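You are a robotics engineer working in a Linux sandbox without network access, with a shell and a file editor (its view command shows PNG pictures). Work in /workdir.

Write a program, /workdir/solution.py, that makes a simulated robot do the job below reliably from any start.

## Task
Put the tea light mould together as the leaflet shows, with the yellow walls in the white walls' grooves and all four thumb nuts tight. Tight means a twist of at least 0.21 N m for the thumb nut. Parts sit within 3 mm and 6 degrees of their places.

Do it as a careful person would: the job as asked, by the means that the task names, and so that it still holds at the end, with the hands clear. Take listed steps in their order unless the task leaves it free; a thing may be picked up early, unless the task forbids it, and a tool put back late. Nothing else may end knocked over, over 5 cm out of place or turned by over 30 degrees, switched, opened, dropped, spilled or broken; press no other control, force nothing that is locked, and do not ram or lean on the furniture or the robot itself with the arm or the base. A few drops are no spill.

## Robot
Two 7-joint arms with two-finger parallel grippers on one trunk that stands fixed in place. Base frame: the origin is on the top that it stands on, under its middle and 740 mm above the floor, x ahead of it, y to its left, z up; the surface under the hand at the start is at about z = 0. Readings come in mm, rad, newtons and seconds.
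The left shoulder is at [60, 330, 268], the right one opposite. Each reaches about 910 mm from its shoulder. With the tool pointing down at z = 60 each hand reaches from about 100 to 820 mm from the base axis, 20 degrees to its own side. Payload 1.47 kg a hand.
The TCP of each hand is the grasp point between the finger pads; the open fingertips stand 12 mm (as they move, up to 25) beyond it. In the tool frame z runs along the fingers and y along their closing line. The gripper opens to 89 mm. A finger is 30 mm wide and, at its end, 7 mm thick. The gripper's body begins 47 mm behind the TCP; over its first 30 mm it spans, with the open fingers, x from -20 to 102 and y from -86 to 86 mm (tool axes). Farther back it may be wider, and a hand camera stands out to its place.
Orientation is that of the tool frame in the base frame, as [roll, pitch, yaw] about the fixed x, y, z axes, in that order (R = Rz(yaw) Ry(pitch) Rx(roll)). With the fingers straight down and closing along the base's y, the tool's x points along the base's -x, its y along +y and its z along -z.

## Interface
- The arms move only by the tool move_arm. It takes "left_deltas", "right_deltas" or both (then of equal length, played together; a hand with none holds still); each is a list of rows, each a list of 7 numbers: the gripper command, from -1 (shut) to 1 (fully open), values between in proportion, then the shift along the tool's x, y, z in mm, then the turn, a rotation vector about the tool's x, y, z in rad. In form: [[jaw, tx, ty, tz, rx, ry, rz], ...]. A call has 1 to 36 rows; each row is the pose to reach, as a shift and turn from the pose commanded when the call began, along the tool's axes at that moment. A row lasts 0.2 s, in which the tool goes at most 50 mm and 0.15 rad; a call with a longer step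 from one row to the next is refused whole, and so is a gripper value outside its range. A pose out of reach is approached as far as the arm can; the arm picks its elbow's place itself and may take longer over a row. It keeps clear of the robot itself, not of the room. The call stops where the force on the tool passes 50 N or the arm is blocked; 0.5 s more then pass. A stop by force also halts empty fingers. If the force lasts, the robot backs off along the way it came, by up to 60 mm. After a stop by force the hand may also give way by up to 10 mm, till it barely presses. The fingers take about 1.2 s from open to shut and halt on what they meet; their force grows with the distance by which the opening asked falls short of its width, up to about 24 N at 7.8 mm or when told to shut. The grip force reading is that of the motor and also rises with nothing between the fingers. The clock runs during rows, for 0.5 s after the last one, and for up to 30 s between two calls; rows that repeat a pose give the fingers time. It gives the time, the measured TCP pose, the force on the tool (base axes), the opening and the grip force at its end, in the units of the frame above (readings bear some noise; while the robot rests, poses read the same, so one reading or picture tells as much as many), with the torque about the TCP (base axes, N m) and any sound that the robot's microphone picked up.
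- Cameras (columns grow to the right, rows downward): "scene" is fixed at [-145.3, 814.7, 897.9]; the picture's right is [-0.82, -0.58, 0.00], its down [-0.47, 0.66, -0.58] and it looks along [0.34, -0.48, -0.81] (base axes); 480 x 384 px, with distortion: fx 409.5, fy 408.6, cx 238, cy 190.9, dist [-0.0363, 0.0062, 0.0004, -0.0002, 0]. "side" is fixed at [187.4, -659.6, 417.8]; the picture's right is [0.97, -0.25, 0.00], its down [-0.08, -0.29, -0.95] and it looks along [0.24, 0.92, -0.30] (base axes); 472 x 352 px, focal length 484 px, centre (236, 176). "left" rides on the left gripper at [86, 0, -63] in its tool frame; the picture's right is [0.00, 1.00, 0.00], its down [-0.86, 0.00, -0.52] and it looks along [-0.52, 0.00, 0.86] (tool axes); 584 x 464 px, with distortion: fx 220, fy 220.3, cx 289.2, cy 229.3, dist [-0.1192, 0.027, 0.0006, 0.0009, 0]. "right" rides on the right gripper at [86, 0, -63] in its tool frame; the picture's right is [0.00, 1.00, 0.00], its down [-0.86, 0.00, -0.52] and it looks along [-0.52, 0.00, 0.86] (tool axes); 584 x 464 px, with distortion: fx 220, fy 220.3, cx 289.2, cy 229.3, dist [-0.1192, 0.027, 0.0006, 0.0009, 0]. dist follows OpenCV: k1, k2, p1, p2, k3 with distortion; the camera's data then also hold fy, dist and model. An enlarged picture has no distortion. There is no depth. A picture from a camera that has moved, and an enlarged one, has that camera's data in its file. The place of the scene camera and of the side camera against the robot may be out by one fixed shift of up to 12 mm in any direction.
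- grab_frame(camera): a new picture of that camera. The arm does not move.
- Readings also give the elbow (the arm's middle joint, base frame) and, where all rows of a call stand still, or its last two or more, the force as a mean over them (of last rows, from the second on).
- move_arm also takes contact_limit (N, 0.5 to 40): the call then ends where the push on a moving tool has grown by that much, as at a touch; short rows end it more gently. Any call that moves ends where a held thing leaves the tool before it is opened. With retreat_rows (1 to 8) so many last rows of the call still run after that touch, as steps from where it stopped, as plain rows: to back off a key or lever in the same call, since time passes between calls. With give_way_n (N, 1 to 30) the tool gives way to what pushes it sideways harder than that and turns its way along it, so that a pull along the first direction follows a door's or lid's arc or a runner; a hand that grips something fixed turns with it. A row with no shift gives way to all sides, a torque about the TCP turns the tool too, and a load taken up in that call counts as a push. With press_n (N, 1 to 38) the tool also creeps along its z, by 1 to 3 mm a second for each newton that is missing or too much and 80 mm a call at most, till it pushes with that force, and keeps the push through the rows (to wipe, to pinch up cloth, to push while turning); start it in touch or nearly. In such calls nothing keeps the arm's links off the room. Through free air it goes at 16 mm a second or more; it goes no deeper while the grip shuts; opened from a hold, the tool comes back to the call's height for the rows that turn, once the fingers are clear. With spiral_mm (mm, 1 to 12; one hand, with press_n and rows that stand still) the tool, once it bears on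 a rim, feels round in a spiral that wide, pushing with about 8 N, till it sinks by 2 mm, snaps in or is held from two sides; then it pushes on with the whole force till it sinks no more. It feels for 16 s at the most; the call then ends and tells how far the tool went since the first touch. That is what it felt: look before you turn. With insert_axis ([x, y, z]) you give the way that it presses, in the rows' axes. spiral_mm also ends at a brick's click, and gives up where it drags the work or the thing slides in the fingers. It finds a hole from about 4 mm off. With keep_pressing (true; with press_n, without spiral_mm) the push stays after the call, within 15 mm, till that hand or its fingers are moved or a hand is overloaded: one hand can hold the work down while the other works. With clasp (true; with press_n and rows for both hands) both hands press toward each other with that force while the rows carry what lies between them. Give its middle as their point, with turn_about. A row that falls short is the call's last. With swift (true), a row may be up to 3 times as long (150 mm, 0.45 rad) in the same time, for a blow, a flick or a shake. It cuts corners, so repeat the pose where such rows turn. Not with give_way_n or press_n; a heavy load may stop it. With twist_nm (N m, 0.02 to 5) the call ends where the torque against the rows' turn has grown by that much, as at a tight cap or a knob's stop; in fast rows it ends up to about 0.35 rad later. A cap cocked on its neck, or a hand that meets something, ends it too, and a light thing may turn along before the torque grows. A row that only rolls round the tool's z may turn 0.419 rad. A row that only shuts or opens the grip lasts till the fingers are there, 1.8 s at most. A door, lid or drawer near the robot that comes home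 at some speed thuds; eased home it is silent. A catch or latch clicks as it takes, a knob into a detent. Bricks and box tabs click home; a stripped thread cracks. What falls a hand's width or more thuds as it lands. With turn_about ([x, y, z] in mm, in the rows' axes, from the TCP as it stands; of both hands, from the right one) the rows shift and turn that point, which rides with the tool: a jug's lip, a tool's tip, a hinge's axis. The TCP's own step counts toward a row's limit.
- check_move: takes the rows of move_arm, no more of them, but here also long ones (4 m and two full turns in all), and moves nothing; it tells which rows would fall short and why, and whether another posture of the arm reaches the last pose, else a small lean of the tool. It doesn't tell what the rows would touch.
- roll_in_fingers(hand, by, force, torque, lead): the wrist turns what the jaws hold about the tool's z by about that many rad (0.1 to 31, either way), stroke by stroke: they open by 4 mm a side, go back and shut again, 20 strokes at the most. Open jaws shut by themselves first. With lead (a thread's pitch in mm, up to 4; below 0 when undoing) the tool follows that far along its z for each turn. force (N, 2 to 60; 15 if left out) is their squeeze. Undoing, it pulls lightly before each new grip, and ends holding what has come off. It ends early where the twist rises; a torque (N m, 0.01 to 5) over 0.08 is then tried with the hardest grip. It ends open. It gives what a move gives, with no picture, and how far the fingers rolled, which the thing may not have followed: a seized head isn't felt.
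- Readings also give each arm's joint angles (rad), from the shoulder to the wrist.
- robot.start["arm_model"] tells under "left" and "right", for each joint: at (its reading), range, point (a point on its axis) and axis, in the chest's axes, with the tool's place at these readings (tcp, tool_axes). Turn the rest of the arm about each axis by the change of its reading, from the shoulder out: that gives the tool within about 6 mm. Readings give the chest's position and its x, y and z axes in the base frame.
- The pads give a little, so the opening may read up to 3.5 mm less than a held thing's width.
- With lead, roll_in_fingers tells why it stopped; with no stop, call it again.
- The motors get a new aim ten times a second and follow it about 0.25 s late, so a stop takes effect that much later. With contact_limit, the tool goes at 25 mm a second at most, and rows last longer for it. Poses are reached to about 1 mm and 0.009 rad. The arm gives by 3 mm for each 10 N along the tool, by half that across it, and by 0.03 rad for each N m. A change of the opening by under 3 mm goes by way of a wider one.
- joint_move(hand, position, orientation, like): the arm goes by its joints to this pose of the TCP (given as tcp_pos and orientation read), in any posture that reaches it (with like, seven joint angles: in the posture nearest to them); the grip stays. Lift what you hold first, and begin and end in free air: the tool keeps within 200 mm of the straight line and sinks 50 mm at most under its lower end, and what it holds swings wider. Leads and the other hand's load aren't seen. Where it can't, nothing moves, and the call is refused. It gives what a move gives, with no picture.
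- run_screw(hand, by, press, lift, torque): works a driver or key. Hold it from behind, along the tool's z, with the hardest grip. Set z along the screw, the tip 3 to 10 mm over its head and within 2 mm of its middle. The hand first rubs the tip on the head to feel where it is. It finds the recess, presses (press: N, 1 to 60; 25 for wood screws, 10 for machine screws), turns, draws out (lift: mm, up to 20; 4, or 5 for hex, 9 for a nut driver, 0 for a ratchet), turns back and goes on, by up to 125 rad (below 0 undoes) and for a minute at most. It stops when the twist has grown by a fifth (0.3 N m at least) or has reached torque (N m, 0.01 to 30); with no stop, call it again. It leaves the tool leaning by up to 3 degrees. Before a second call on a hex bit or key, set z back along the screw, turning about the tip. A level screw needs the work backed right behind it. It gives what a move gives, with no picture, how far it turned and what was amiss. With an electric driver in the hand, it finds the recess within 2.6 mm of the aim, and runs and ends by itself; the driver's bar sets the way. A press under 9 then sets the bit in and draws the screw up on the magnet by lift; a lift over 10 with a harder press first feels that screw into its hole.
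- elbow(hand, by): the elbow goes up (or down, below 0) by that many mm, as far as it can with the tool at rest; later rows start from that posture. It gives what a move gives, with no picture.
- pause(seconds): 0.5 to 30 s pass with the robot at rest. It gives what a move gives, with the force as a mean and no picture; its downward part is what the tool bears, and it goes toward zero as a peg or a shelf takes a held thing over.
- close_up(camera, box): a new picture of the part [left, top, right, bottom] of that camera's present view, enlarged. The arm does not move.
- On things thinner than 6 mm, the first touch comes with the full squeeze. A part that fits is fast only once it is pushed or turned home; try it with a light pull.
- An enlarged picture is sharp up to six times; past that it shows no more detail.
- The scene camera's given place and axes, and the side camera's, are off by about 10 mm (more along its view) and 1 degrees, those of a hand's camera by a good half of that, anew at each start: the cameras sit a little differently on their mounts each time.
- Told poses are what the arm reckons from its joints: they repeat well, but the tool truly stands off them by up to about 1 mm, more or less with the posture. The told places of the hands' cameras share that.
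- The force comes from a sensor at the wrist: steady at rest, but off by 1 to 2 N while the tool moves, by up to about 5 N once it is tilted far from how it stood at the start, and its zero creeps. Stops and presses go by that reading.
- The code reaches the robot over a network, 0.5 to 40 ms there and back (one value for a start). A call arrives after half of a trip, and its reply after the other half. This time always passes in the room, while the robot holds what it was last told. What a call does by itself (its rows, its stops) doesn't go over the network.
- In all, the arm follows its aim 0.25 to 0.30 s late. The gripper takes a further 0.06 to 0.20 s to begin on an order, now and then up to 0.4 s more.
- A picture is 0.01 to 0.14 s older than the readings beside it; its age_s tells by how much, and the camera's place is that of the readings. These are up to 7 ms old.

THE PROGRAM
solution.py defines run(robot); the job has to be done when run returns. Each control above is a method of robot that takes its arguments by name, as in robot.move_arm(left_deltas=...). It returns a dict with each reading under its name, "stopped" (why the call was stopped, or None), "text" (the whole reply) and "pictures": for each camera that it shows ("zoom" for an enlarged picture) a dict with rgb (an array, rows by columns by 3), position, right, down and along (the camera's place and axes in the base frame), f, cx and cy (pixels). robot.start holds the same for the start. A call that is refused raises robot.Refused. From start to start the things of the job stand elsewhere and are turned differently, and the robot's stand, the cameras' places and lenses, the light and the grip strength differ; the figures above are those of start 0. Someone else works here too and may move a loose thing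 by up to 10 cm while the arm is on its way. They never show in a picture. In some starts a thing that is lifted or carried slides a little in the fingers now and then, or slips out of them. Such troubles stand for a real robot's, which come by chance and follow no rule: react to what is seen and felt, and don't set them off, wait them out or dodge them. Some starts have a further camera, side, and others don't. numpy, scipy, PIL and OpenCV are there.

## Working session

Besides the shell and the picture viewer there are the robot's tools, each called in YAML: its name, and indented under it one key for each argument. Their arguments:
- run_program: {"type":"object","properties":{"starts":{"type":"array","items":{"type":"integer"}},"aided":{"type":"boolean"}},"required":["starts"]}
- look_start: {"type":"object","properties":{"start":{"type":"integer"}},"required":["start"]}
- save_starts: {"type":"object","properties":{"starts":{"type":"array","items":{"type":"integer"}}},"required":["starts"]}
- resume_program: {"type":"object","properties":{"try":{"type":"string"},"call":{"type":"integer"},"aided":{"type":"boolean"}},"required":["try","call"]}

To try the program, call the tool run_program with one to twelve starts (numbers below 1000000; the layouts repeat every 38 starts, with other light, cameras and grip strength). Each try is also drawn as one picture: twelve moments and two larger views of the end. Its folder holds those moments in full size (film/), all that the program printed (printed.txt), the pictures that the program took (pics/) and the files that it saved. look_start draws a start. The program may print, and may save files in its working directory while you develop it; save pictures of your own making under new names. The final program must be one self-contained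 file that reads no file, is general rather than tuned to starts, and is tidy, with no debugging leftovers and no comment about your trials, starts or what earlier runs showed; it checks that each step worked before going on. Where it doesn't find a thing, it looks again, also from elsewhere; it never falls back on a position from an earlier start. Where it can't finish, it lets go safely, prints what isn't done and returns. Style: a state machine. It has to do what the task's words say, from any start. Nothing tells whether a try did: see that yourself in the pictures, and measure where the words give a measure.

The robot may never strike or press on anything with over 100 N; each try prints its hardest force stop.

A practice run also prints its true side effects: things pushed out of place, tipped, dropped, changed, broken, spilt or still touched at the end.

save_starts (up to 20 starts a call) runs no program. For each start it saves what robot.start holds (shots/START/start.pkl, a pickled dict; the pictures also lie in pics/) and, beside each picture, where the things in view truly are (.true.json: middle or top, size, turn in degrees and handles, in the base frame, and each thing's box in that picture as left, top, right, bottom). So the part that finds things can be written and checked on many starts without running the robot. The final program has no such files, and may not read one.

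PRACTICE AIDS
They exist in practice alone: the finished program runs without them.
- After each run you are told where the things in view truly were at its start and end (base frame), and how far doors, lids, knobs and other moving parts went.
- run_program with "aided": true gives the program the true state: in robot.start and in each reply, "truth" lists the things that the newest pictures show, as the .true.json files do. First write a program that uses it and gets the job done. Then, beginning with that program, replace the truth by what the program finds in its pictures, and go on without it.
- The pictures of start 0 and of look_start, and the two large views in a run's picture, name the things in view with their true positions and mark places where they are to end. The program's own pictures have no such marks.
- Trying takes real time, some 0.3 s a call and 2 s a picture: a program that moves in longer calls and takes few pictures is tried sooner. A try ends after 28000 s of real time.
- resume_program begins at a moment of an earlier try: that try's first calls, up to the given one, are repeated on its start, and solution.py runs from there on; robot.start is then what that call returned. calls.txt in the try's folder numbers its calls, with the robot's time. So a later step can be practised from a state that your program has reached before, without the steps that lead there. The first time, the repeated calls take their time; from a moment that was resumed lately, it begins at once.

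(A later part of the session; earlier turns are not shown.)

```bash
cd /workdir && sed -n 285,410p src/c_vision.py && cat src/e_hand.py
```

```text
class Pattern:
    """Points that should show a tint, points that should not, and edge points with their normals."""

    def __init__(self, tint, height, inside, outside, edges, normals, yaws):
        self.tint, self.height, self.yaws = tint, height, yaws
        self.inside, self.outside, self.edges, self.normals = map(np.array, (inside, outside, edges, normals))

    @classmethod
    def of_outline(cls, outline, tint, height):
        ahead = np.roll(outline, -1, axis=0)
        edges, normals = [], []
        for a, b in zip(outline, ahead):
            count = 1 if len(outline) > 4 else int(np.clip(np.linalg.norm(b - a) / 7, 4, 9))
            edges += [a + (b - a) * part for part in (np.arange(count) + 0.5) / count]
            normals += [unit(np.array([b[1] - a[1], a[0] - b[0]]))] * count
        edges, normals = np.array(edges), np.array(normals)
        extent = outline.max(axis=0)
        inside = edges * (1 - np.minimum(5, 0.45 * extent) / extent)
        turns = 1 if len(outline) > 4 else int(np.clip(extent[0], 30, 90))
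        return cls(tint, height, inside, edges + 6 * normals, edges, normals, np.arange(turns) * math.pi / turns)


class TopMap:
    """The pictures of several views, laid over each other on a level plane."""

    def __init__(self, views, height, tint, things, area, cell=2.0):
        self.corner, self.cell = np.array(area[0], float), cell
        counts = (np.ceil((np.array(area[1]) - self.corner) / cell / 3) * 3).astype(int)
        x, y = np.meshgrid(*(self.corner[k] + cell * np.arange(counts[k]) for k in (0, 1)))
        plane = np.dstack([x, y, np.full(x.shape, height)])
        coarse = plane[1::3, 1::3]
        total, self.fill, self.tensor = np.zeros(x.shape), np.zeros(x.shape), np.zeros((*x.shape, 3))
        for view in views:
            seen = view.sees(coarse.reshape(-1, 3), things).reshape(coarse.shape[:2])
            points = apply(inverse(view.camera), plane)
            steepness = (view.camera[2, 3] - height) / np.linalg.norm(points, axis=2)
            weight = np.kron(seen, np.ones((3, 3))) * steepness ** 4
            pixels = view.pixels(points)
            rgb = sample(view.rgb, pixels)
            gx, gy = (cv2.Sobel(rgb, -1, *order) / (8 * (rgb.mean(axis=2, keepdims=True) + 25))
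                      for order in ((1, 0), (0, 1)))
            tensor = np.dstack([(gx * gx).sum(axis=2), (gx * gy).sum(axis=2), (gy * gy).sum(axis=2)])
            tensor /= tensor[..., :1] + tensor[..., 2:] + 0.07 ** 2
            self.tensor += tensor * weight[..., None]
            self.fill += sample(view.tint(tint), pixels) * weight
            total += weight
        self.seen = total > 0.02
        self.fill = np.where(self.seen, self.fill / np.maximum(total, 1e-6), 0.5)
        self.tensor = np.where(self.seen[..., None], self.tensor / np.maximum(total, 1e-6)[..., None], NO_EDGE)

    def matches(self, pattern, limit, spacing):
        """The best placings of the pattern, as upright poses at height zero."""
        pad = int(np.linalg.norm(pattern.outside, axis=1).max() / self.cell) + 2
        fill = np.pad(self.fill, pad, constant_values=0.5)
        tensor = np.dstack([np.pad(self.tensor[..., k], pad, constant_values=v) for k, v in enumerate(NO_EDGE)])
        width, fill, tensor = fill.shape[1], fill.ravel(), tensor.reshape(-1, 3)
        tinted = cv2.dilate((self.seen & (self.fill > 0.6)).astype(np.uint8), np.ones((5, 5)))
        centres = np.flatnonzero(np.pad(tinted, pad))
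        found = []
        for yaw in pattern.yaws:
            turn = upright(0, 0, 0, yaw)[:2, :2].T
            inner, outer, edges = (np.rint(points @ turn / self.cell).astype(int) @ (1, width)
                                   for points in (pattern.inside, pattern.outside, pattern.edges))
            spots = centres[fill[centres[:, None] + inner[::4]].mean(axis=1) > 0.5]
            spots = spots[fill[spots[:, None] + outer[::3]].mean(axis=1) < 0.85]
            inside, outside = (fill[spots[:, None] + offsets].mean(axis=1) for offsets in (inner, outer))
            likely = (inside > 0.55) & (outside < 0.8)
            spots, score = spots[likely], (inside * (1 - 0.7 * outside))[likely]
            nx, ny = (pattern.normals @ turn).T
            score *= np.einsum("ijk,jk->i", tensor[spots[:, None] + edges], np.c_[nx * nx, 2 * nx * ny, ny * ny])
            score /= len(edges)
            places = (np.c_[spots % width, spots // width] - pad) * self.cell + self.corner
            found.append(np.c_[places, np.full(len(spots), yaw), score][score > 0.12])
        found, poses = np.vstack(found), []
        while len(found) and len(poses) < limit:
            x, y, yaw, _ = found[found[:, 3].argmax()]
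            poses.append(upright(x, y, 0, yaw))
            local = (found[:, :2] - (x, y)) @ poses[-1][:2, :2]
            found = found[(np.abs(local) > spacing).any(axis=1)]
        return poses


# ----------------------------------------------------------------------------
# Searching the space round a spot for a part that may lie any way up
# ----------------------------------------------------------------------------

class TintedSpace:
    """For each cell of space, how well the views that see it agree on a tint."""

    CELL, RADIUS, HEIGHT, STRIDE = 3.0, 240.0, 135.0, 2

    def __init__(self, views, tint, things, spot):
        self.corner = np.r_[spot[:2, 3] - self.RADIUS, -self.CELL + 1]
        counts = (np.array([2 * self.RADIUS, 2 * self.RADIUS, self.HEIGHT]) / self.CELL).astype(int)
        cells = self.corner + self.CELL * np.indices(counts).reshape(3, -1, counts[2]).transpose(1, 2, 0)
        total, fill = np.zeros(cells.shape[:2]), np.zeros(cells.shape[:2])
        for view in views:
            depth, alike = view.background(things, tint, self.STRIDE)
            points = apply(inverse(view.camera), cells)
            pixels = view.pixels(points)
            column, row = np.clip(np.rint(pixels / self.STRIDE), 0, np.flip(depth.shape) - 1).astype(int).T
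            seen = view.shows(points) & (points[..., 2] < depth[row, column].T)
            fill += seen * sample(view.tint(tint), pixels) * np.where(alike[row, column].T, 0.75, 1.0)
            total += seen
        self.fill = np.zeros(counts)
        self.fill[1:-1, 1:-1, 1:-1] = ((fill / np.maximum(total, 2)) ** 2).reshape(counts)[1:-1, 1:-1, 1:-1]

    def at(self, points):
        cells = np.clip(np.rint((points - self.corner) / self.CELL), 0, np.array(self.fill.shape) - 1).astype(int)
        return self.fill[cells[..., 0], cells[..., 1], cells[..., 2]]

    def matches(self, kind, limit):
        """Poses in which the part's edges lie just inside the tinted space, from an annealed random search."""
        rng, tinted = np.random.default_rng(0), np.argwhere(self.fill > 0.4)
        if len(tinted) < 20:
            return []
        edges = kind.edges[rng.permutation(len(kind.edges))[:48]]
        outward = unit(edges[:, 6:9] + edges[:, 9:12])
        inner, outer = edges[:, :3] - 2.0 * outward, edges[:, :3] + 4.5 * outward

        def rate(turns, places):
            inside, outside = (self.at(points @ turns.transpose(0, 2, 1) + places[:, None]).mean(axis=1)
                               for points in (inner, outer))
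            return inside - 0.5 * outside



# ----------------------------------------------------------------------------
# An arm with its gripper and camera
# ----------------------------------------------------------------------------

FINGERS_DOWN = frame(np.diag([1.0, -1.0, -1.0]))
ROW_SHIFT, ROW_TURN, MAX_ROWS = 46.0, 0.138, 36


def tool_pose(x, y, z, yaw, lean=0.0):
    """Fingers down with the camera toward `yaw`; a positive lean swings them toward the camera."""
    return upright(x, y, z, yaw) @ FINGERS_DOWN @ nudge((0, 0, 0, 0, lean, 0))


def heading(tool):
    """The yaw of a tool pose, taken from its closing line."""
    return math.atan2(tool[0, 1], -tool[1, 1])


def between(a, b, part):
    step = inverse(a) @ b
    return a @ nudge(np.r_[step[:3, 3], turn_of(step)] * part)


def eased(count):
    """Fractions of a way for about that many rows, with half steps at both ends."""
    steps = np.r_[0.5, np.ones(count - 1), 0.5] if count > 1 else np.ones(1)
    return np.cumsum(steps) / steps.sum()


class Hand:
    def __init__(self, robot, name):
        self.robot, self.name = robot, name
        model, picture = robot.start["arm_model"][name], robot.start["pictures"][name]
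        self.shoulder = np.add(model["point"][0], robot.start["chest position"])
        self.side = math.copysign(1, self.shoulder[1])
        self.roll_sign = -math.copysign(1, np.dot(model["axis"][6], np.array(model["tool_axes"])[:, 2]))
        self.read(robot.start)
        self.aim = self.tool
        self.jaw = 2 * self.opening / FULL_OPENING - 1
        self.lens = Lens(picture)
        self.told_mount = inverse(self.tool) @ camera_pose(picture)
        self.mount, self.calibrated = self.told_mount, False
        self.table_colour = table_colour(picture["rgb"])

    def read(self, reply):
        turn = Rotation.from_euler("xyz", reply[self.name + "_orientation"]).as_matrix()
        self.tool = frame(turn, reply[self.name + "_tcp_pos"])
        self.opening = reply[self.name + "_width"]
        self.force = np.array(reply[self.name + "_force"])
        self.torque = np.array(reply[self.name + "_torque"])
        self.joints = reply[self.name + "_joint angles"]

    def set_opening(self, opening):
        """Sets the opening that the next rows ask for."""
        self.jaw = float(np.clip(2 * opening / FULL_OPENING - 1, -1, 1))

    # --- reach ---

    def bearing(self, tool):
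        return math.atan2(tool[1, 3] - self.shoulder[1], tool[0, 3] - self.shoulder[0])

    def roll(self, tool):
        """The tool's yaw against the arm's bearing: about the angle of the last joint."""
        return wrap(heading(tool) - self.bearing(tool))

    def present_roll(self):
        joint = self.roll_sign * self.joints[6]
        return joint + wrap(self.roll(self.aim) - joint)

    def stretch_strain(self, tool):
        """0 where the wrist is easy to place, more near the arm's limits, infinite beyond them."""
        wrist = tool[:3, 3] - WRIST_BACK * tool[:3, 2] - self.shoulder
        along = wrist @ tool[:3, 2]
        stretch = math.hypot(math.sqrt(wrist @ wrist - along ** 2) - WRIST_OFFSET, along)
        if not 100 < stretch < 643 or abs(self.bearing(tool)) > 2.6:
            return math.inf
        to_other_shoulder = np.linalg.norm(wrist[:2] + (0, 2 * self.shoulder[1]))
        return max(0, 160 - stretch) / 8 + max(0, stretch - 560) / 12 + max(0, 240 - to_other_shoulder) / 20

    def strain(self, tool):
        roll = abs(self.roll(tool))
        return self.stretch_strain(tool) + (max(0, roll - 2.5) * 6 if roll < 3.0 else math.inf)

    def sweep(self, start, start_roll, goal, lift=0.0, round_shoulder=False):
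        """Poses from start to goal that turn the tool the way round that the last joint allows."""
        ends = [start, goal]
        leans = [upright(0, 0, 0, -heading(t)) @ frame(t[:3, :3]) for t in ends]
        radii = [np.linalg.norm(t[:2, 3] - self.shoulder[:2]) for t in ends]

        def pose_at(part):
            mix = np.array([1 - part, part])
            place = shift(*mix @ [t[:3, 3] for t in ends])
            if round_shoulder:
                bearing = mix @ [self.bearing(t) for t in ends]
                place[:2, 3] = self.shoulder[:2] + mix @ radii * np.array([math.cos(bearing), math.sin(bearing)])
            place[2, 3] += lift * min(1.0, 4 * part, 4 * (1 - part))
            yaw = self.bearing(place) + mix @ (start_roll, self.roll(goal))
            return place @ upright(0, 0, 0, yaw) @ between(*leans, part)

        parts = np.linspace(0, 1, 41)
        fine = [pose_at(part) for part in parts]
        steps = [inverse(a) @ b for a, b in zip(fine, fine[1:])]
        rows = np.r_[0, np.cumsum([max(np.linalg.norm(s[:3, 3]) / ROW_SHIFT, np.linalg.norm(turn_of(s)) / ROW_TURN,
                                       1e-6) for s in steps])]
        return [pose_at(np.interp(part * rows[-1], rows, parts)) for part in eased(math.ceil(rows[-1]))]

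    def rows(self, poses, start=None):
        rows, back, turn = [], inverse(self.aim if start is None else start), np.zeros(3)
        for pose in poses:
            step = back @ pose
            options = [turn_of(step) + k * 2 * math.pi * unit(turn_of(step)) for k in (0, -1, 1)]
            turn = min(options, key=lambda option: np.linalg.norm(option - turn))
            rows.append([self.jaw, *map(float, step[:3, 3]), *map(float, turn)])
        return rows

    def can_follow(self, poses):
        try:
            reply = self.robot.check_move(**{self.name + "_deltas": self.rows(poses)})
        except self.robot.Refused:
            return False
        return "fall short" not in reply["text"]

    # --- motion ---

    def follow(self, poses, **options):
        """Goes through the poses; returns why the robot stopped, or None."""
        for first in range(0, len(poses), MAX_ROWS):
            leg = poses[first:first + MAX_ROWS]
            reply = self.robot.move_arm(**{self.name + "_deltas": self.rows(leg)}, **options)
            self.update(reply, leg[-1])
            if reply["stopped"]:
                return reply["stopped"]
        return None

    def update(self, reply, asked=None):
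        """Keeps `aim`, the pose that the robot was last commanded, in step with the readings."""
        self.read(reply)
        unloaded = self.tool
        if np.linalg.norm(self.force) > 5:
            unloaded = self.tool @ shift(*-(self.force @ self.tool[:3, :3]) * (0.15, 0.15, 0.3))
        miss = None if asked is None or reply["stopped"] else inverse(asked) @ unloaded
        if miss is not None and np.linalg.norm(miss[:3, 3]) < 2.5 and np.linalg.norm(turn_of(miss)) < 0.02:
            self.aim = between(asked, unloaded, 0.25)
        else:
            self.aim = unloaded

    def line(self, goal, step=ROW_SHIFT, hold=0, **options):
        way = inverse(self.aim) @ goal
        count = math.ceil(max(np.linalg.norm(way[:3, 3]) / step, np.linalg.norm(turn_of(way)) / ROW_TURN, 1e-6))
        return self.follow([between(self.aim, goal, part) for part in eased(count)] + [goal] * hold, **options)

    def grip(self, opening):
        self.set_opening(opening)
        self.follow([self.aim])

    def press(self, force, **options):
        """Pushes straight down with that force; returns why the robot stopped, or None."""
        reply = self.robot.move_arm(**{self.name + "_deltas": self.rows([self.aim] * 4)}, press_n=force,
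                                    insert_axis=(-UP @ self.aim[:3, :3]).tolist(), **options)
        self.update(reply)
        return reply["stopped"]

    def screw(self, by, torque, lead, calls=5):
        """Rolls what is between the fingers until something stops it; returns the angle and the reason."""
        rolled = 0.0
        for _ in range(calls):
            reply = self.robot.roll_in_fingers(hand=self.name, by=by, torque=torque, lead=lead)
            self.update(reply)
            self.set_opening(self.opening)
            rolled += reply["fingers rolled"]
            if reply["stopped"]:
                break
        return rolled, reply["stopped"]

    def pause(self, seconds=0.5):
        self.update(self.robot.pause(seconds=seconds), self.aim)

    # --- pictures ---

    def picture(self):
        return View(self.robot.grab_frame(camera=self.name)["pictures"][self.name], self)

    def close_up(self, shape, pose, margin):
        """An enlarged picture of the place where the shape is expected."""
        points = apply(inverse(self.tool @ self.mount) @ pose, shape.skin)
        points = points[self.lens.shows(points)]
        if not len(points):
            return self.picture()
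        pixels = self.lens.pixels(points)
        pad = margin * self.lens.focal[0] / np.median(points[:, 2])
        low, high = pixels.min(axis=0) - pad, pixels.max(axis=0) + pad
        half = np.maximum((high - low) / 2, self.lens.size / 12)
        box = np.r_[np.maximum((low + high) / 2 - half, 0), np.minimum((low + high) / 2 + half, self.lens.size)]
        return View(self.robot.close_up(camera=self.name, box=box.tolist())["pictures"]["zoom"], self)
```

```bash
cd /workdir && cat src/f_plan.py
```

```text
# ----------------------------------------------------------------------------
# Planning: which hand, which hold, which seat, and by which way
# ----------------------------------------------------------------------------

CARRY_HEIGHT = 105.0        # of a carried part's underside: over the studs and nuts
HOVER = 95.0                # how far back from a hold the hand looks before it goes in
LEANS = (0.0, 0.25, -0.25, 0.5, -0.5, 0.75)
LEAN_RANGE = (-0.56, 1.6)   # farther back, the camera would meet the table
TWELFTHS = np.arange(24) * math.pi / 12
PAD_CORNERS = np.array([(x, 0, z) for x in (-15, 15) for z in (0, -36)])
PAD = np.array([(x, 0, z) for x in np.arange(-14.25, 15, 1.5) for z in np.arange(-0.75, -36, -1.5)])
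PAD_CELL = 1.5 ** 2


class Hold:
    """A way to hold a part: the tool's pose in the part's frame, and the width between the fingers."""

    def __init__(self, tool, width, price):
        self.tool, self.width, self.price = tool, width, price

    @property
    def fingertips(self):
        return self.tool @ shift(z=fingertip(self.width))


@functools.lru_cache(maxsize=None)
def seating_holds(kind):
    """The holds from which a part can go to its seat, the plainest first."""
    offsets = (0.0, 30.0, -30.0) if kind is LONG_WALL else (0.0,)
    sides = (0.0, math.pi) if kind is LONG_WALL else (0.0,)
    holds = []
    for lean, offset, side in itertools.product(LEANS[:1] if kind is NUT else LEANS, offsets, sides):
        height = kind.tip_height - kind.height / 2 + 8.0 * abs(math.sin(lean))
        tool = tool_pose(offset, 0, height, 0.0, lean) @ shift(7.0 * np.sign(lean), 0, -fingertip(kind.width))
        holds.append(Hold(turned(UP, side) @ tool, kind.width, 7 * abs(lean) ** 0.5 + abs(offset) / 8))
    return sorted(holds, key=lambda hold: hold.price)


def slant_price(tool):
    """What the attitude of a tool pose counts against a hold; infinite if it is out of the question."""
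    lean, side = math.atan2(tool[2, 0], -tool[2, 2]), abs(tool[2, 1])
    return 2 * lean ** 2 + 12 * side if LEAN_RANGE[0] < lean < LEAN_RANGE[1] and side < 0.6 else math.inf


def stance(kind, up):
    """The pose of a part that rests on the table with that direction of its own upward."""
    pose = tilted(np.eye(4), np.array(up), UP)
    return raised(pose, -kind.shape.bottom(pose))


@functools.lru_cache(maxsize=None)
def onward_holds(kind, up):
    """The best hold of each sort with which a part in that stance is turned further toward standing right."""
    best = {}
    for hold, next_up in turning_holds(kind, stance(kind, up), (0,), (0,)):
        level = abs(hold.tool[:3, 1] @ up) < 0.01
        if level and kind.regrips(next_up) < kind.regrips(up):
            best.setdefault((*hold.tool[:3, 1].round(2), *next_up.round(2)), hold)
    return list(best.values())[:8]


def turning_holds(kind, pose, offsets=(0, 1, -1, 2, -2), lifts=(0, 6, 14)):
    """Holds for a part as it lies, each with the direction in the part that is to be up when it is set down."""
    lying_up, holds = pose[2, :3], []
    askew = angle_between(pose, levelled(kind, pose)) > 0.3
    bases = [turned(UP, turn) for turn in (TWELFTHS if kind.round else TWELFTHS[::6])]
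    bases += [turned(X_AXIS, turn) for turn in (math.pi / 2, -math.pi / 2)]
    for basis, axis, sign in itertools.product(bases, (0, 2), (1, -1)):
        closing, up = basis[:3, 1], sign * basis[:3, axis]
        width, along = kind.size[np.abs(closing).argmax()], unit(np.cross(closing, lying_up))
        if width > FULL_OPENING - 8 or kind.regrips(up) > kind.regrips(lying_up) + askew:
            continue
        set_down = stance(kind, up)
        for angle in np.arange(48) * math.pi / 24:
            attitude = basis @ turned(Y_AXIS, angle)
            price = slant_price(pose @ attitude) + slant_price(set_down @ attitude) + 25 * kind.regrips(up)
            for offset, lift in itertools.product(offsets, lifts) if price < math.inf else ():
                tips = shift(*offset * kind.length / 8 * along + lift * lying_up) @ attitude @ shift(z=10)
                for way, margin in ((lying_up, 1.4), (up, -0.5 if kind is NUT else 1.6)):
                    lack = (kind.shape.corners @ way).min() + margin - (apply(tips, PAD_CORNERS) @ way).min()
                    tips = shift(*max(lack, 0) * way) @ tips
                area = PAD_CELL * np.sum(kind.shape.depth(np.eye(4), apply(tips, PAD + (0, width / 2 - 0.6, 0))) < 0)
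                if area > 25:
                    extra = 5 * kind.length / area + 1.5 * abs(offset) + lift / 6
                    holds.append((Hold(tips @ shift(z=-fingertip(width)), width, price + extra), up))
    return sorted(holds, key=lambda pair: pair[0].price)


class Station:
    """A tool pose at which a part is taken or left, with the opening of the fingers there."""

    def __init__(self, tool, opening, cost, seat=None):
        self.tool, self.opening, self.cost, self.seat = tool, opening, cost, seat


class Plan:
    def __init__(self, hand, part, hold, pick, place, plate):
        self.hand, self.part, self.width, self.pick = hand, part, hold.width, pick
        self.on_part = inverse(part.pose) @ pick.tool       # the tool in the frame of the lying part
        self.in_hand = inverse(hold.tool)                   # the held part in the tool's frame
        self.cost = (hold.price + pick.cost + place.cost + gap(pick.tool, place.tool) / 1000
                     + 0.1 * abs(hand.roll(pick.tool) - hand.roll(place.tool)) + 3 * (not hand.calibrated))
        self.attempts = 0
        self.aim_at(place, plate)

    def aim_at(self, place, plate):
        self.place = place
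        self.target = inverse(plate) @ place.tool @ self.in_hand    # where the part goes, in the plate's frame

    @property
    def load(self):
        return self.part, self.in_hand

    def over(self, tool):
        """The tool pose raised so that the held part is at carrying height."""
        return raised(tool, max(CARRY_HEIGHT - self.part.kind.shape.bottom(tool @ self.in_hand), 0.0))


class Planner:
    def __init__(self, world, hands):
        self.world, self.hands = world, hands
        self.spurned = []       # tool poses at which something went wrong

    # --- ways ---

    def room(self, tool, opening, load=None, enough=16.0):
        """The clearance of the gripper at a pose, and of its load: (part, pose in the tool's frame)."""
        movers = [(gripper(round(opening)), tool)]
        if load is None:
            return self.world.clearance(movers, (), enough)
        return self.world.clearance(movers + [(load[0].kind.shape, tool @ load[1])], [load[0]], enough)

    def ways(self, hand, start, start_roll, goal, opening, load=None):
        """Lists of poses from start to goal that stay in reach and clear of everything known."""
        needed = min(self.room(pose, opening, load) for pose in (start, goal)) - 1.0
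        limit = max(hand.stretch_strain(start), hand.stretch_strain(goal)) + 3
        for lift, round_shoulder in itertools.product((0.0, 70.0, 170.0, 260.0), (False, True)):
            poses = hand.sweep(start, start_roll, goal, lift, round_shoulder)
            halfway = [between(a, b, 0.5) for a, b in zip(poses, poses[1:])]
            if all(hand.stretch_strain(p) <= limit and self.room(p, opening, load) >= needed for p in poses + halfway):
                yield poses

    def lifting(self, plan, tool):
        """The poses by which a part is lifted: straight up, but first out from under the clock face."""
        start = tool
        movers = [(gripper(round(plan.width)), raised(tool, 35)), (plan.part.kind.shape, raised(tool @ plan.in_hand, 35))]
        if any(separation(*mover, *thing, 4.0) < 4 for mover in movers for thing in self.world.scenery):
            start = raised(tool, 3) @ shift(z=-50)
        return [start, plan.over(start)]

    def rehearse(self, plan):
        """Whether the arm can go through the whole plan."""
        hand, hover = plan.hand, plan.pick.tool @ shift(z=-HOVER)
        poses = thinned(hand.sweep(hand.aim, hand.present_roll(), hover, round_shoulder=True), 12) + [plan.pick.tool]
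        if plan.part.seat is None:
            lifted, over = self.lifting(plan, plan.pick.tool)[-1], plan.over(plan.place.tool)
            across = next(self.ways(hand, lifted, hand.roll(lifted), over, plan.width, plan.load), None)
            if across is None:
                return False
            poses += [lifted] + thinned(across, 16) + [plan.place.tool, plan.place.tool @ shift(z=-HOVER)]
        return hand.can_follow(poses)

    def viewpoints(self, hand, spot, roll):
        """A few tool poses at that roll from which the camera has a plate-sized spot in sight, the best first."""
        away = spot[:2, 3] - hand.shoulder[:2]
        bearing, distance = math.atan2(away[1], away[0]), np.linalg.norm(away)
        rim = apply(spot, ring(1.0, MAT_TOP, 12) * (125, 70, 1))
        aside, options = upright(0, 0, 0, bearing + roll)[:2, 1] * 55, []
        for back, lean, height in itertools.product((0, 60, -60, 130, -130, 220, -220), (0.0, 0.35, -0.35), (175, 290)):
            tool = tool_pose(*hand.shoulder[:2] + unit(away) * (distance - back) + aside, height, bearing + roll, lean)
            camera, fingers = tool @ hand.mount, gripper(round(hand.opening), False)
            seen = hand.lens.shows(apply(inverse(camera), rim), 15) & ~fingers.hides(tool, camera[:3, 3], rim, 3)
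            if hand.strain(tool) < 4 and seen.mean() > 0.5 and self.room(tool, hand.opening, enough=25) >= 25:
                options.append((hand.strain(tool) + abs(back) / 100 + 2 * abs(lean) + height / 25 - 6 * seen.mean(), tool))
        return [tool for _, tool in sorted(options, key=lambda option: option[0])[:3]]

    # --- stations ---

    def station(self, hand, part, tool, width, seat=None, placing=False):
        """The station at a tool pose, or None if the arm does not reach it or the gripper does not fit."""
        ways_out = [tool @ shift(z=-HOVER)] + [raised(tool, 70)] * placing
        slant = math.hypot(*tool[:2, 2])
        cost = max(map(hand.strain, [tool] + ways_out)) + (0.15 + 1.2 * slant ** 4) * abs(hand.roll(tool))
        if cost == math.inf or gripper(round(width)).bottom(tool) < 0.5:
            return None
        cost += 4 * sum(gap(tool, bad) < 25 and angle_between(tool, bad) < 0.4 for bad in self.spurned)
        poses = [tool] + [between(tool, way_out, share) for way_out in ways_out for share in (0.3, 1)]
        stations = []
        for play, price in ((16, 0.0), (10, 1.0), (6, 3.0), (3.5, 8.0)):
            opening = min(width + play, FULL_OPENING)
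            room = self.world.clearance([(gripper(round(opening)), pose) for pose in poses], [part], 8.0)
            if room > 0.7:
                stations.append(Station(tool, opening, cost + price + (8.0 - room) ** 2 / 10, seat))
            if room > 5 or room < -7:
                break
        return min(stations, key=lambda s: s.cost, default=None)

    def picks(self, hand, part, hold, turns):
        tools = [part.pose @ turned(UP, turn) @ hold.tool for turn in turns]
        return [s for s in (self.station(hand, part, tool, hold.width) for tool in tools) if s]

    def seat_places(self, hand, part, hold):
        kind, stations = part.kind, []
        for seat, turn in itertools.product(self.world.open_seats(kind), kind.turns):
            tool = self.world.plate @ kind.seats[seat] @ turned(UP, turn) @ hold.tool
            stations.append(self.station(hand, part, tool, hold.width, seat, True))
        return [s for s in stations if s]

    def free_spots(self, part, count=6):
        """Open places on the table where the hands work well, with their price; the best, well apart."""
        grid = np.array(list(itertools.product(range(180, 520, 20), range(-260, 660, 20), [10.0])))
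        room = np.min([shape.depth(pose, grid) for shape, pose in self.world.things(part)], axis=0)
        wanted = max(part.kind.length / 2 + 40, 110)
        prices = np.maximum(wanted - room, 0) / 12 + np.linalg.norm(grid - part.pose[:3, 3], axis=1) / 800
        for hand in self.hands:
            near_plate = gap(shift(*hand.shoulder), self.world.plate) < 500
            prices += [min(hand.stretch_strain(tool_pose(x, y, 30, 0)), 1.0 + 3 * near_plate) for x, y, _ in grid]
        spots = []
        for i in np.argsort(prices):
            if room[i] > 30 and len(spots) < count and all(math.dist(grid[i, :2], s[1:]) > 70 for s in spots):
                spots.append((prices[i], *grid[i, :2]))
        return spots

    def table_places(self, hand, part, hold, up, spots, count=5):
        """The best stations that leave the part on the table with that direction of its own upward."""
        kind, resting = part.kind, stance(part.kind, up)
        resting = raised(resting, max(0.0, 1.6 - apply(resting @ hold.fingertips, PAD_CORNERS)[:, 2].min()))
        stations = []
        for (price, x, y), turn in itertools.product(spots, TWELFTHS[::2]):
            pose = upright(x, y, 0, turn) @ resting
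            station = self.station(hand, part, pose @ hold.tool, hold.width, placing=True)
            room = station and self.world.clearance([(kind.shape, pose)], [part], 35.0)
            if station and room > 10:
                station.cost += price + (35 - room) / 8
                stations.append(station)
        stations.sort(key=lambda s: s.cost)
        if kind.regrips(up):
            del stations[6 * count:]
            for station in stations:
                pose = station.tool @ inverse(hold.tool)
                onward = [self.station(each, part, pose @ other.tool, other.width)
                          for other in onward_holds(kind, tuple(up.round(6))) for each in self.hands]
                station.cost += min((s.cost for s in onward if s), default=20.0)
        return sorted(stations, key=lambda s: s.cost)[:count]

    # --- plans ---

    def combine(self, hand, part, hold, picks, places):
        return [Plan(hand, part, hold, pick, place, self.world.plate) for pick in picks for place in places]

    def direct_plans(self, part):
        """Plans that take an upright part straight to a seat."""
        plans = []
        for hold, hand in itertools.product(seating_holds(part.kind) if part.upright else (), self.hands):
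            if len(plans) > 3 and hold.price + 3 * (not hand.calibrated) > min(plan.cost for plan in plans) + 1:
                continue
            picks = self.picks(hand, part, hold, part.kind.turns)
            plans += self.combine(hand, part, hold, picks, self.seat_places(hand, part, hold) if picks else [])
        return plans

    def shunt_plans(self, part, variety=10):
        """Plans that set the part down on the table, in a better place or a better way up, to be gripped anew."""
        if part.kind.round and abs(part.pose[2, 2]) < 0.999:
            part.pose = part.pose @ turned(UP, math.atan2(part.pose[2, 1], part.pose[2, 0]))
        plans, spots = [], self.free_spots(part)
        for (hold, up), hand in itertools.product(turning_holds(part.kind, part.pose), self.hands):
            picks = self.picks(hand, part, hold, [0.0])
            if picks and separation(gripper(round(hold.width + 5)), hold.tool, part.kind.shape, np.eye(4), 2.0) > 0.5:
                plans += self.combine(hand, part, hold, picks, self.table_places(hand, part, hold, up, spots))
                if len(plans) > 5 * variety:
                    break
        return plans

    def tightening_plans(self, nut):
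        hold = seating_holds(NUT)[0]
        return [Plan(hand, nut, hold, pick, pick, self.world.plate)
                for hand in self.hands for pick in self.picks(hand, nut, hold, NUT.turns)]

    def places_for_load(self, plan, to_seat):
        """Where the part that is in the hand can go, the best first."""
        hand, part, hold = plan.hand, plan.part, Hold(inverse(plan.in_hand), plan.width, 0.0)
        places = self.seat_places(hand, part, hold) if to_seat else []
        spots = self.free_spots(part)
        ups = [sign * axis for axis in np.eye(3) for sign in (1, -1)]
        for up in sorted(ups, key=part.kind.regrips):
            if not places and slant_price(stance(part.kind, up) @ hold.tool) < math.inf:
                places = self.table_places(hand, part, hold, up, spots, 12)
        return sorted(places, key=lambda s: s.cost + 0.1 * abs(hand.roll(s.tool) - hand.present_roll()))


def thinned(poses, count):
    return [poses[int(i)] for i in np.linspace(len(poses) - 1, 0, min(count, len(poses)), endpoint=False)[::-1]]
```

```bash
cd /workdir && cat src/g_job.py
```

```text
# ----------------------------------------------------------------------------
# The job, as a state machine: each state is a method that returns the next one
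# ----------------------------------------------------------------------------

SURVEY_HEIGHT = 380.0
SURVEY_LINE = (560, 310, 60, -190)
TOUR = [shift(x, y) for x in (170, 470) for y in (-400, -130, 140, 410, 680)]
HELD_SPREAD = (1.0, 0.5, 0.4, 0.004, 0.003, 0.012)      # in the tool's axes
SLID_SPREAD = (7, 1, 5, 0.015, 0.15, 0.015)
THREAD_PITCH = 1.0
TIGHT_TWIST = 0.3           # N m, with a margin over the 0.21 that is asked for
SEATING_ATTEMPTS = 3        # with one grip, before the part is put down and gripped anew
MAX_SETBACKS = 30
MAX_CHOICES = 130


class Setback(Exception):
    """A step that did not work out."""


class Job:
    def __init__(self, robot):
        self.robot = robot
        self.hands = [Hand(robot, name) for name in ("left", "right")]
        self.world = World(self.hands)
        self.planner = Planner(self.world, self.hands)
        self.plan = None
        self.holding = False
        self.way_out = None     # where the working hand goes to get clear
        self.spots = []         # places that need a closer look
        self.tour = []          # places to try while a part is missing
        self.inspected = False
        self.setbacks = self.choices = 0

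    def run(self):
        state = self.survey
        while state is not None:
            try:
                state = state()
            except (Setback, self.robot.Refused, ArithmeticError, ValueError) as setback:
                print(f"Setback in {state.__name__}: {setback}")
                self.setbacks += 1
                state = self.recover if self.setbacks < MAX_SETBACKS else self.finish

    # --- moving about ---

    @staticmethod
    def move(stopped):
        if stopped:
            raise Setback(f"the arm was {stopped}")

    def try_travel(self, hand, goal, load=None):
        for poses in self.planner.ways(hand, hand.aim, hand.present_roll(), goal, hand.opening, load):
            if hand.can_follow(thinned(poses, 24)):
                self.move(hand.follow(poses + [goal]))
                return np.linalg.norm(hand.tool[:3, 3] - goal[:3, 3]) < 6 and angle_between(hand.tool, goal) < 0.06
        return False

    def travel(self, hand, goal, load=None):
        """Goes to the goal through free air: directly, or by way of the hand's easiest place."""
        if self.try_travel(hand, goal, load):
            return
        middle = tool_pose(340, 0.75 * hand.shoulder[1], 300, 0.0)
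        if not (self.try_travel(hand, middle, load) and self.try_travel(hand, goal, load)):
            raise Setback("no clear way")

    def park(self, hand):
        goal = tool_pose(190, hand.side * 620, SURVEY_HEIGHT, hand.side * 1.1)
        if gap(hand.aim, goal) > 20:
            self.travel(hand, goal)

    def make_way_for(self, hand):
        for other in self.hands:
            if other is not hand:
                self.park(other)

    def withdraw(self, hand):
        goal, self.way_out = self.way_out, None
        if goal is None:
            goal = raised(hand.aim, np.clip(200 - hand.aim[2, 3], 0, 50))
        self.move(hand.line(goal, step=16, hold=1))

    def best(self, plans, tries=14):
        """The cheapest plan that the arm can go through; plans like one that it cannot are put off."""
        for _ in range(min(tries, len(plans))):
            plan = min(plans, key=lambda p: p.cost)
            self.make_way_for(plan.hand)
            if self.planner.rehearse(plan):
                return plan
            plans.remove(plan)
            for other in plans:
                other.cost += 1.5 * (other.pick is plan.pick) + 1.5 * (other.place is plan.place)
        return None

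    # --- looking ---

    def look_round(self, hand, spot, take_picture):
        """Pictures of a spot from four sides."""
        views = []
        for roll in (-2.1, -0.7, 0.7, 2.1)[::1 if hand.present_roll() < 0 else -1]:
            if any(self.try_travel(hand, tool) for tool in self.planner.viewpoints(hand, spot, roll)):
                hand.pause()
                views.append(take_picture())
        return views

    def calibrate(self, hand, far_views=()):
        """Finds how the hand's camera really sits, from pictures of the plate taken all round."""
        world = self.world
        views = self.look_round(hand, world.plate, lambda: hand.close_up(PLATE, world.plate, 25))
        if len(views) < 2:
            raise Setback("the plate is out of this camera's sight")
        mount, plate, seated = hand.mount, world.plate, world.seated()
        things = world.things(PLATE, *seated)
        for reach, spread, shape, only in ((24, 1.0, world.mould(), COLOURED), (6, 0.7, world.mould(), COLOURED),
                                           (2, 0.5, PLATE, None)):
            on_it = [(p.kind.shape, plate @ p.on_plate) for p in seated if shape is PLATE]
            fit = Fit(views + list(far_views), shape,
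                      lambda x, view: (view.tool @ mount @ nudge(x[:6]), plate @ nudge(x[6:])),
                      spread * np.array([5, 5, 10, 0.008, 0.008, 0.008, 5, 5, 0.1, 0.001, 0.001, 0.02]),
                      reach, things + on_it, only)
            mount, plate = mount @ nudge(fit.parameters[:6]), plate @ nudge(fit.parameters[6:])
        if fit.support < 0.78:
            raise Setback("the plate was not seen well enough to check the camera")
        hand.mount, hand.calibrated = mount, True
        world.move_plate(plate)

    def lose(self, part, spot):
        """Gives up what is known about a part; it will be looked for, first at that spot."""
        self.world.forget(part)
        self.spots.insert(0, shift(*spot[:2, 3]))
        self.tour = sorted(TOUR, key=lambda place: gap(place, spot))

    def look_at_load(self, reach=None):
        """Measures the held part and, with a reach, the plate in the same picture."""
        plan, world = self.plan, self.world
        hand, part = plan.hand, plan.part
        hand.pause()
        part.pose = hand.tool @ plan.in_hand
        view = hand.close_up(PLATE, world.plate, 15) if reach else hand.close_up(part.kind.shape, part.pose, 25)
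        things = world.things(part, PLATE)
        fit = fit_pose([view], part.kind.shape, part.pose, HELD_SPREAD, 3, things, view.tool)
        if fit.support < 0.9:
            slid = fit_pose([view], part.kind.shape, part.pose, SLID_SPREAD, 14, things, view.tool)
            slid = fit_pose([view], part.kind.shape, slid.pose, np.divide(SLID_SPREAD, 3), 3, things, view.tool)
            fit = slid if slid.score > 1.12 * fit.score else fit
        if fit.support < 0.5:
            plan.attempts += SEATING_ATTEMPTS
            raise Setback(f"the {part.kind.name} is not seen as it should be in the fingers")
        part.pose, plan.in_hand = fit.pose, inverse(view.tool) @ fit.pose
        if reach and not world.track_plate([view], world.plate, reach):
            raise Setback("the plate is not where it was")

    # --- the held part against its target ---

    def goal_tool(self, height=0.0):
        """The tool pose that has the held part at that height over its target."""
        return self.world.plate @ raised(self.plan.target, height) @ inverse(self.plan.in_hand)

    def entry_height(self):
        kind = self.plan.part.kind
        return kind.entry - (self.plan.target[2, 3] - kind.height / 2)

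    def height_over_seat(self):
        plan = self.plan
        return (inverse(self.world.plate) @ plan.hand.tool @ plan.in_hand)[2, 3] - plan.target[2, 3]

    def touch_down(self, stopped):
        """Passes a stop by contact, but not the loss of the part."""
        if stopped and self.plan.hand.opening < self.plan.width - 6:
            self.move(stopped)

    # --- states: finding ---

    def survey(self):
        """Looks over the whole table from above."""
        world, hand = self.world, self.hands[0]
        if world.plate is None:
            for each in self.hands:
                self.move(each.line(raised(each.aim, SURVEY_HEIGHT - each.aim[2, 3])))
        self.make_way_for(hand)
        views, ahead = [], 300 + 40 * math.sin(2 * self.setbacks)
        for y in SURVEY_LINE[::1 if hand.aim[1, 3] > np.mean(SURVEY_LINE) else -1]:
            if self.try_travel(hand, tool_pose(ahead, y, SURVEY_HEIGHT, 0.0, 0.3)):
                hand.pause()
                views.append(hand.picture())
        if not hand.calibrated:
            world.find_scenery(views)
        if not world.find_plate(views):
            raise Setback("the plate was not found")
        if not hand.calibrated:
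            self.calibrate(hand, world.nearest_views(views, world.plate, 3))
            world.find_scenery(views)
        for kind in LEAFLET_ORDER:
            world.adopt(kind, world.standing_fits(views, kind, TABLE_AREA) if world.missing(kind) else [])
        world.note_rest()
        self.tour = sorted(TOUR, key=lambda place: gap(place, shift(400, -400)))
        return self.choose

    def search(self):
        """Looks closely at one spot: for missing parts, and whether the others are still as they were."""
        world, spot = self.world, self.spots.pop(0)
        hand = min(self.hands, key=lambda h: gap(shift(*h.shoulder), spot) + 330 * (not h.calibrated) - 150 * h.side)
        self.make_way_for(hand)
        if not hand.calibrated:
            self.calibrate(hand)
        hand.grip(8)
        views = self.look_round(hand, spot, hand.picture)
        if gap(spot, world.plate) < 230 and not world.find_plate(views):
            self.spots.append(spot)
            return self.survey
        if len(views) > 1:
            for place in world.take_in(views, spot):
                self.tour = sorted(TOUR, key=lambda other: gap(other, place))
        return self.choose

    def choose(self):
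        """Decides what comes next: a closer look, a stray part, the leaflet's next part, or the end."""
        world, self.plan = self.world, None
        self.choices += 1
        if self.choices > MAX_CHOICES:
            return self.finish
        if not self.spots and self.tour and any(world.missing(kind) for kind in LEAFLET_ORDER):
            self.spots.append(self.tour.pop(0))
        if self.spots:
            return self.search
        kind = next((kind for kind in LEAFLET_ORDER if world.open_seats(kind)), None)
        if kind is None and all(nut.tight for nut in world.seated(NUT)):
            return self.finish if self.inspected else self.inspect
        self.inspected = False
        self.plan = next(filter(None, map(self.best, self.options(kind))), None)
        if self.plan is None:
            raise Setback(f"no {(kind or NUT).name} within sight and reach")
        return self.approach

    def options(self, kind):
        """Lists of plans, in the order in which they are preferred."""
        world, planner = self.world, self.planner
        due = world.loose(kind)
        for part in world.loose():
            if world.lies_on_mould(part) or not part.upright:
                yield planner.direct_plans(part) if part in due else []
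                yield planner.shunt_plans(part)
        if kind in (NUT, None):
            yield [plan for nut in world.seated(NUT) if not nut.tight for plan in planner.tightening_plans(nut)]
        yield [plan for part in due for plan in planner.direct_plans(part)]
        for part in due:
            yield planner.shunt_plans(part)
        for part, other in itertools.product(due, world.loose()):
            if other is not part and separation(part.kind.shape, part.pose, other.kind.shape, other.pose, 30) < 30:
                yield planner.shunt_plans(other)

    def inspect(self):
        """Has a last look at the whole mould."""
        self.inspected = True
        self.spots.append(self.world.plate)
        return self.search

    # --- states: moving a part ---

    def approach(self):
        """Goes to just short of the part and looks whether it is still as planned."""
        plan, world = self.plan, self.world
        hand, part = plan.hand, plan.part
        if not hand.calibrated:
            self.calibrate(hand)
        hand.set_opening(plan.pick.opening)
        expected = part.pose
        self.travel(hand, expected @ plan.on_part @ shift(z=-HOVER))
        hand.pause()
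        if part.seat is not None:
            if not world.track_plate([hand.close_up(PLATE, world.plate, 15)], world.plate, 8):
                raise Setback("the plate is not where it was")
            return self.reach
        view = hand.picture()
        fit = world.fit_part([view], part.kind, part.pose, 9, part)
        if fit is None:
            world.phantoms.append((part.kind, part.pose))
            raise Setback(f"the {part.kind.name} is not where it was")
        part.lay(fit.pose)
        for other in world.loose():
            if other is not part and gap(other.pose, part.pose) < 170 and world.confirm([view], other, False) is False:
                self.lose(other, other.pose)
        if self.spots or gap(part.pose, expected) > 12 or angle_between(part.pose, expected) > 0.2:
            return self.choose
        return self.reach

    def reach(self):
        """Brings the open fingers round the part."""
        plan = self.plan
        hand, tool = plan.hand, plan.part.pose @ plan.on_part
        self.way_out = tool @ shift(z=-HOVER)
        self.move(hand.line(tool @ shift(z=-45), step=25))
        self.move(hand.line(tool, step=5, hold=1, contact_limit=6))
        return self.grasp if plan.part.seat is None else self.tighten

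    def grasp(self):
        plan, world = self.plan, self.world
        hand, part, kind = plan.hand, plan.part, plan.part.kind
        fit = world.fit_part([hand.picture()], kind, part.pose, 3, part)
        if fit is None or gap(fit.pose, part.pose) > 4 or angle_between(fit.pose, part.pose) > 0.3:
            raise Setback(f"the {kind.name} is no longer between the fingers")
        hand.grip(0)
        if not plan.width - 5 < hand.opening < plan.width + 2.5:
            raise Setback(f"the fingers closed to {hand.opening:.0f} mm on the {kind.name}")
        self.holding, self.way_out = True, None
        plan.in_hand = plan.in_hand.copy()
        plan.in_hand[[0, 2], 3] = (inverse(hand.tool) @ fit.pose)[[0, 2], 3]
        clear, lifted = self.planner.lifting(plan, hand.aim)
        if world.lies_on_mould(part):
            self.move(hand.line(raised(hand.aim, 25), step=4, contact_limit=10))
        elif gap(clear, hand.aim) > 1:
            self.move(hand.line(clear, step=10))
        self.move(hand.line(lifted, step=20))
        return self.carry

    def carry(self):
        plan = self.plan
        goal = self.goal_tool()
        if plan.part.kind is LONG_WALL and plan.place.seat is not None:
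            goal[:3, 3] += 0.8 * (self.world.plate[:3, 3] - (goal @ plan.in_hand)[:3, 3]) * (1, 1, 0)
        self.travel(plan.hand, plan.over(goal), plan.load)
        return self.set_down if plan.place.seat is None else self.align

    def set_down(self):
        """Lowers the part onto the table."""
        plan, hand = self.plan, self.plan.hand
        if plan.attempts <= 2 * SEATING_ATTEMPTS:
            self.look_at_load()
        lowest = gripper(round(plan.width)).bottom(self.goal_tool())
        self.move(hand.line(self.goal_tool(14), step=20))
        self.touch_down(hand.line(self.goal_tool(max(-2.5, 0.3 - lowest)), step=2, hold=1, contact_limit=3))
        return self.release

    def align(self):
        """Brings the held part to just over the studs, pin or grooves."""
        plan, hand = self.plan, self.plan.hand
        height = self.entry_height() + 7
        self.look_at_load(6)
        self.move(hand.line(plan.over(self.goal_tool())))
        self.move(hand.line(self.goal_tool(height), step=15))
        self.look_at_load(2)
        if self.world.clearance([(gripper(round(plan.width)), self.goal_tool())], [plan.part]) < -0.5:
            plan.attempts += SEATING_ATTEMPTS
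            raise Setback(f"the {plan.part.kind.name} has slid too far in the fingers")
        self.move(hand.line(self.goal_tool(height - 3)))
        return self.insert

    def insert(self):
        """Lowers the part into its seat, feeling for the way in where it bears on a rim."""
        plan = self.plan
        hand, kind = plan.hand, plan.part.kind
        entry, heights = self.entry_height(), [self.height_over_seat()]
        while heights[-1] > -2:
            heights.append(heights[-1] - (4.0 if 7 < heights[-1] < entry - 4 else 1.5))
        self.touch_down(hand.follow([self.goal_tool(h) for h in heights[1:]], contact_limit=6))
        lowest, highest = (3.5, 8.0) if kind is NUT else (-3.0, 2.3)
        on_rim = entry - (1.6 if kind is NUT else 2.5) < self.height_over_seat() < entry + 3
        if on_rim and (kind.round or plan.attempts):
            self.touch_down(hand.press(10, spiral_mm=4))
        if kind is not NUT and 1.2 < self.height_over_seat() < entry - 2.5:
            self.touch_down(hand.press(14))
        if not lowest < self.height_over_seat() < highest:
            raise Setback(f"the {kind.name} stopped {self.height_over_seat():.1f} mm over its seat")
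        plan.part.seat, plan.part.on_plate = plan.place.seat, raised(plan.target, self.height_over_seat() * (kind is NUT))
        centred = np.linalg.norm(plan.in_hand[:2, 3]) < 1.2 and plan.in_hand[2, 2] < -0.999
        return self.tighten if kind is NUT and centred else self.release

    def tighten(self):
        """Runs the nut down its stud until the twist rises."""
        plan = self.plan
        hand, nut = plan.hand, plan.part
        self.holding, self.way_out = False, hand.aim @ shift(z=-HOVER)
        seat = NUT.seats[nut.seat]
        rolled, stopped = hand.screw(31, TIGHT_TWIST, THREAD_PITCH)
        if "twist" not in (stopped or ""):
            raise Setback(f"the nut did not come tight: {stopped}")
        if nut.on_plate[2, 3] - seat[2, 3] - rolled * THREAD_PITCH / (2 * math.pi) > 3:
            return self.unscrew
        nut.on_plate, nut.tight = seat, True
        return self.release

    def unscrew(self):
        """Takes off a nut that has jammed short of the bar."""
        plan = self.plan
        hand, nut = plan.hand, plan.part
        hand.screw(-31, 2 * TIGHT_TWIST, -THREAD_PITCH)
        hand.grip(0)
        self.holding, self.way_out = True, None
        plan.place.seat, plan.target, nut.seat = nut.seat, frame(plan.target[:3, :3], NUT.seats[nut.seat][:3, 3]), None
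        raise Setback("the nut had jammed on its stud")

    def release(self):
        plan, world = self.plan, self.world
        hand, part = plan.hand, plan.part
        self.holding, self.way_out = False, hand.aim @ shift(z=-HOVER)
        hand.grip(plan.place.opening)
        if part.seat is None:
            part.lay(levelled(part.kind, world.plate @ plan.target))
        else:
            part.pose = world.plate @ part.on_plate
        self.withdraw(hand)
        return self.verify

    def verify(self):
        """Checks by sight that the part has stayed where it was left."""
        plan, world = self.plan, self.world
        hand, part = plan.hand, plan.part
        if part.seat is None:
            stayed = world.confirm([hand.picture()], part)
        else:
            view = hand.close_up(PLATE, world.plate, 15)
            stayed = world.track_plate([view], world.plate, 9) and world.confirm([view], part)
        if not stayed:
            raise Setback(f"the {part.kind.name} is not seen where it was left")
        return self.choose

    # --- states: setbacks and the end ---

    def recover(self):
        """Gets the hand clear after a setback, and has the place looked at again."""
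        plan = self.plan
        if plan is None:
            for hand in self.hands:
                self.withdraw(hand)
            return self.survey
        hand, part = plan.hand, plan.part
        hand.pause()
        if self.holding and hand.opening > plan.width - 6:
            return self.reconsider
        if not self.holding and part.seat is None:
            self.planner.spurned.append(part.pose @ plan.on_part)
        self.lose(part, hand.tool if self.holding else part.pose)
        self.plan, self.holding = None, False
        if self.way_out is not None:
            hand.grip(plan.pick.opening)
        self.withdraw(hand)
        return self.choose

    def reconsider(self):
        """With the part still in the fingers: tries a seat again, or takes the part to the table."""
        plan, world = self.plan, self.world
        hand = plan.hand
        plan.attempts += 1
        if plan.attempts > 5 * SEATING_ATTEMPTS or hand.line(plan.over(hand.aim), step=5, contact_limit=15):
            self.let_go()
            raise Setback(f"the {plan.part.kind.name} had to be let go")
        to_seat = plan.place.seat is not None
        if to_seat:
            self.planner.spurned.append(plan.place.tool)
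            self.try_travel(hand, raised(hand.aim, 260 - hand.aim[2, 3]), plan.load)
            hand.pause()
            plan.part.pose = hand.tool @ plan.in_hand
            to_seat = world.find_plate([hand.picture()]) and plan.attempts < SEATING_ATTEMPTS
            if not to_seat:
                self.spots.append(world.plate)
        for place in self.planner.places_for_load(plan, to_seat)[:12]:
            if self.try_travel(hand, plan.over(place.tool), plan.load) and hand.can_follow([place.tool]):
                plan.aim_at(place, world.plate)
                return self.carry
        raise Setback(f"no place for the {plan.part.kind.name}")

    def let_go(self):
        """Lowers the held part onto whatever is under it and opens the fingers."""
        plan, hand = self.plan, self.plan.hand
        start, underside = hand.aim, plan.part.kind.shape.bottom(hand.aim @ plan.in_hand)
        hand.line(raised(start, -underside), step=5, contact_limit=4)
        hand.grip(plan.width + 12)
        plan.part.pose = hand.tool @ plan.in_hand
        self.holding, self.way_out = False, hand.aim @ shift(z=-HOVER)

    def finish(self):
        """Takes the hands clear and tells what is left undone."""
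        world = self.world
        for hand in self.hands:
            try:
                if self.plan is not None and self.plan.hand is hand:
                    if self.holding:
                        self.let_go()
                    self.withdraw(hand)
                self.park(hand)
            except (Setback, self.robot.Refused) as setback:
                print(f"The {hand.name} hand stays where it is: {setback}")
        undone = [f"{len(world.open_seats(kind))} x {kind.name} not in place" for kind in LEAFLET_ORDER
                  if world.open_seats(kind)]
        undone += ["a thumb nut is not tight" for nut in world.seated(NUT) if not nut.tight]
        print("Not done: " + "; ".join(undone) if undone else "The mould is put together and all four nuts are tight.")


def run(robot):
    Job(robot).run()
```

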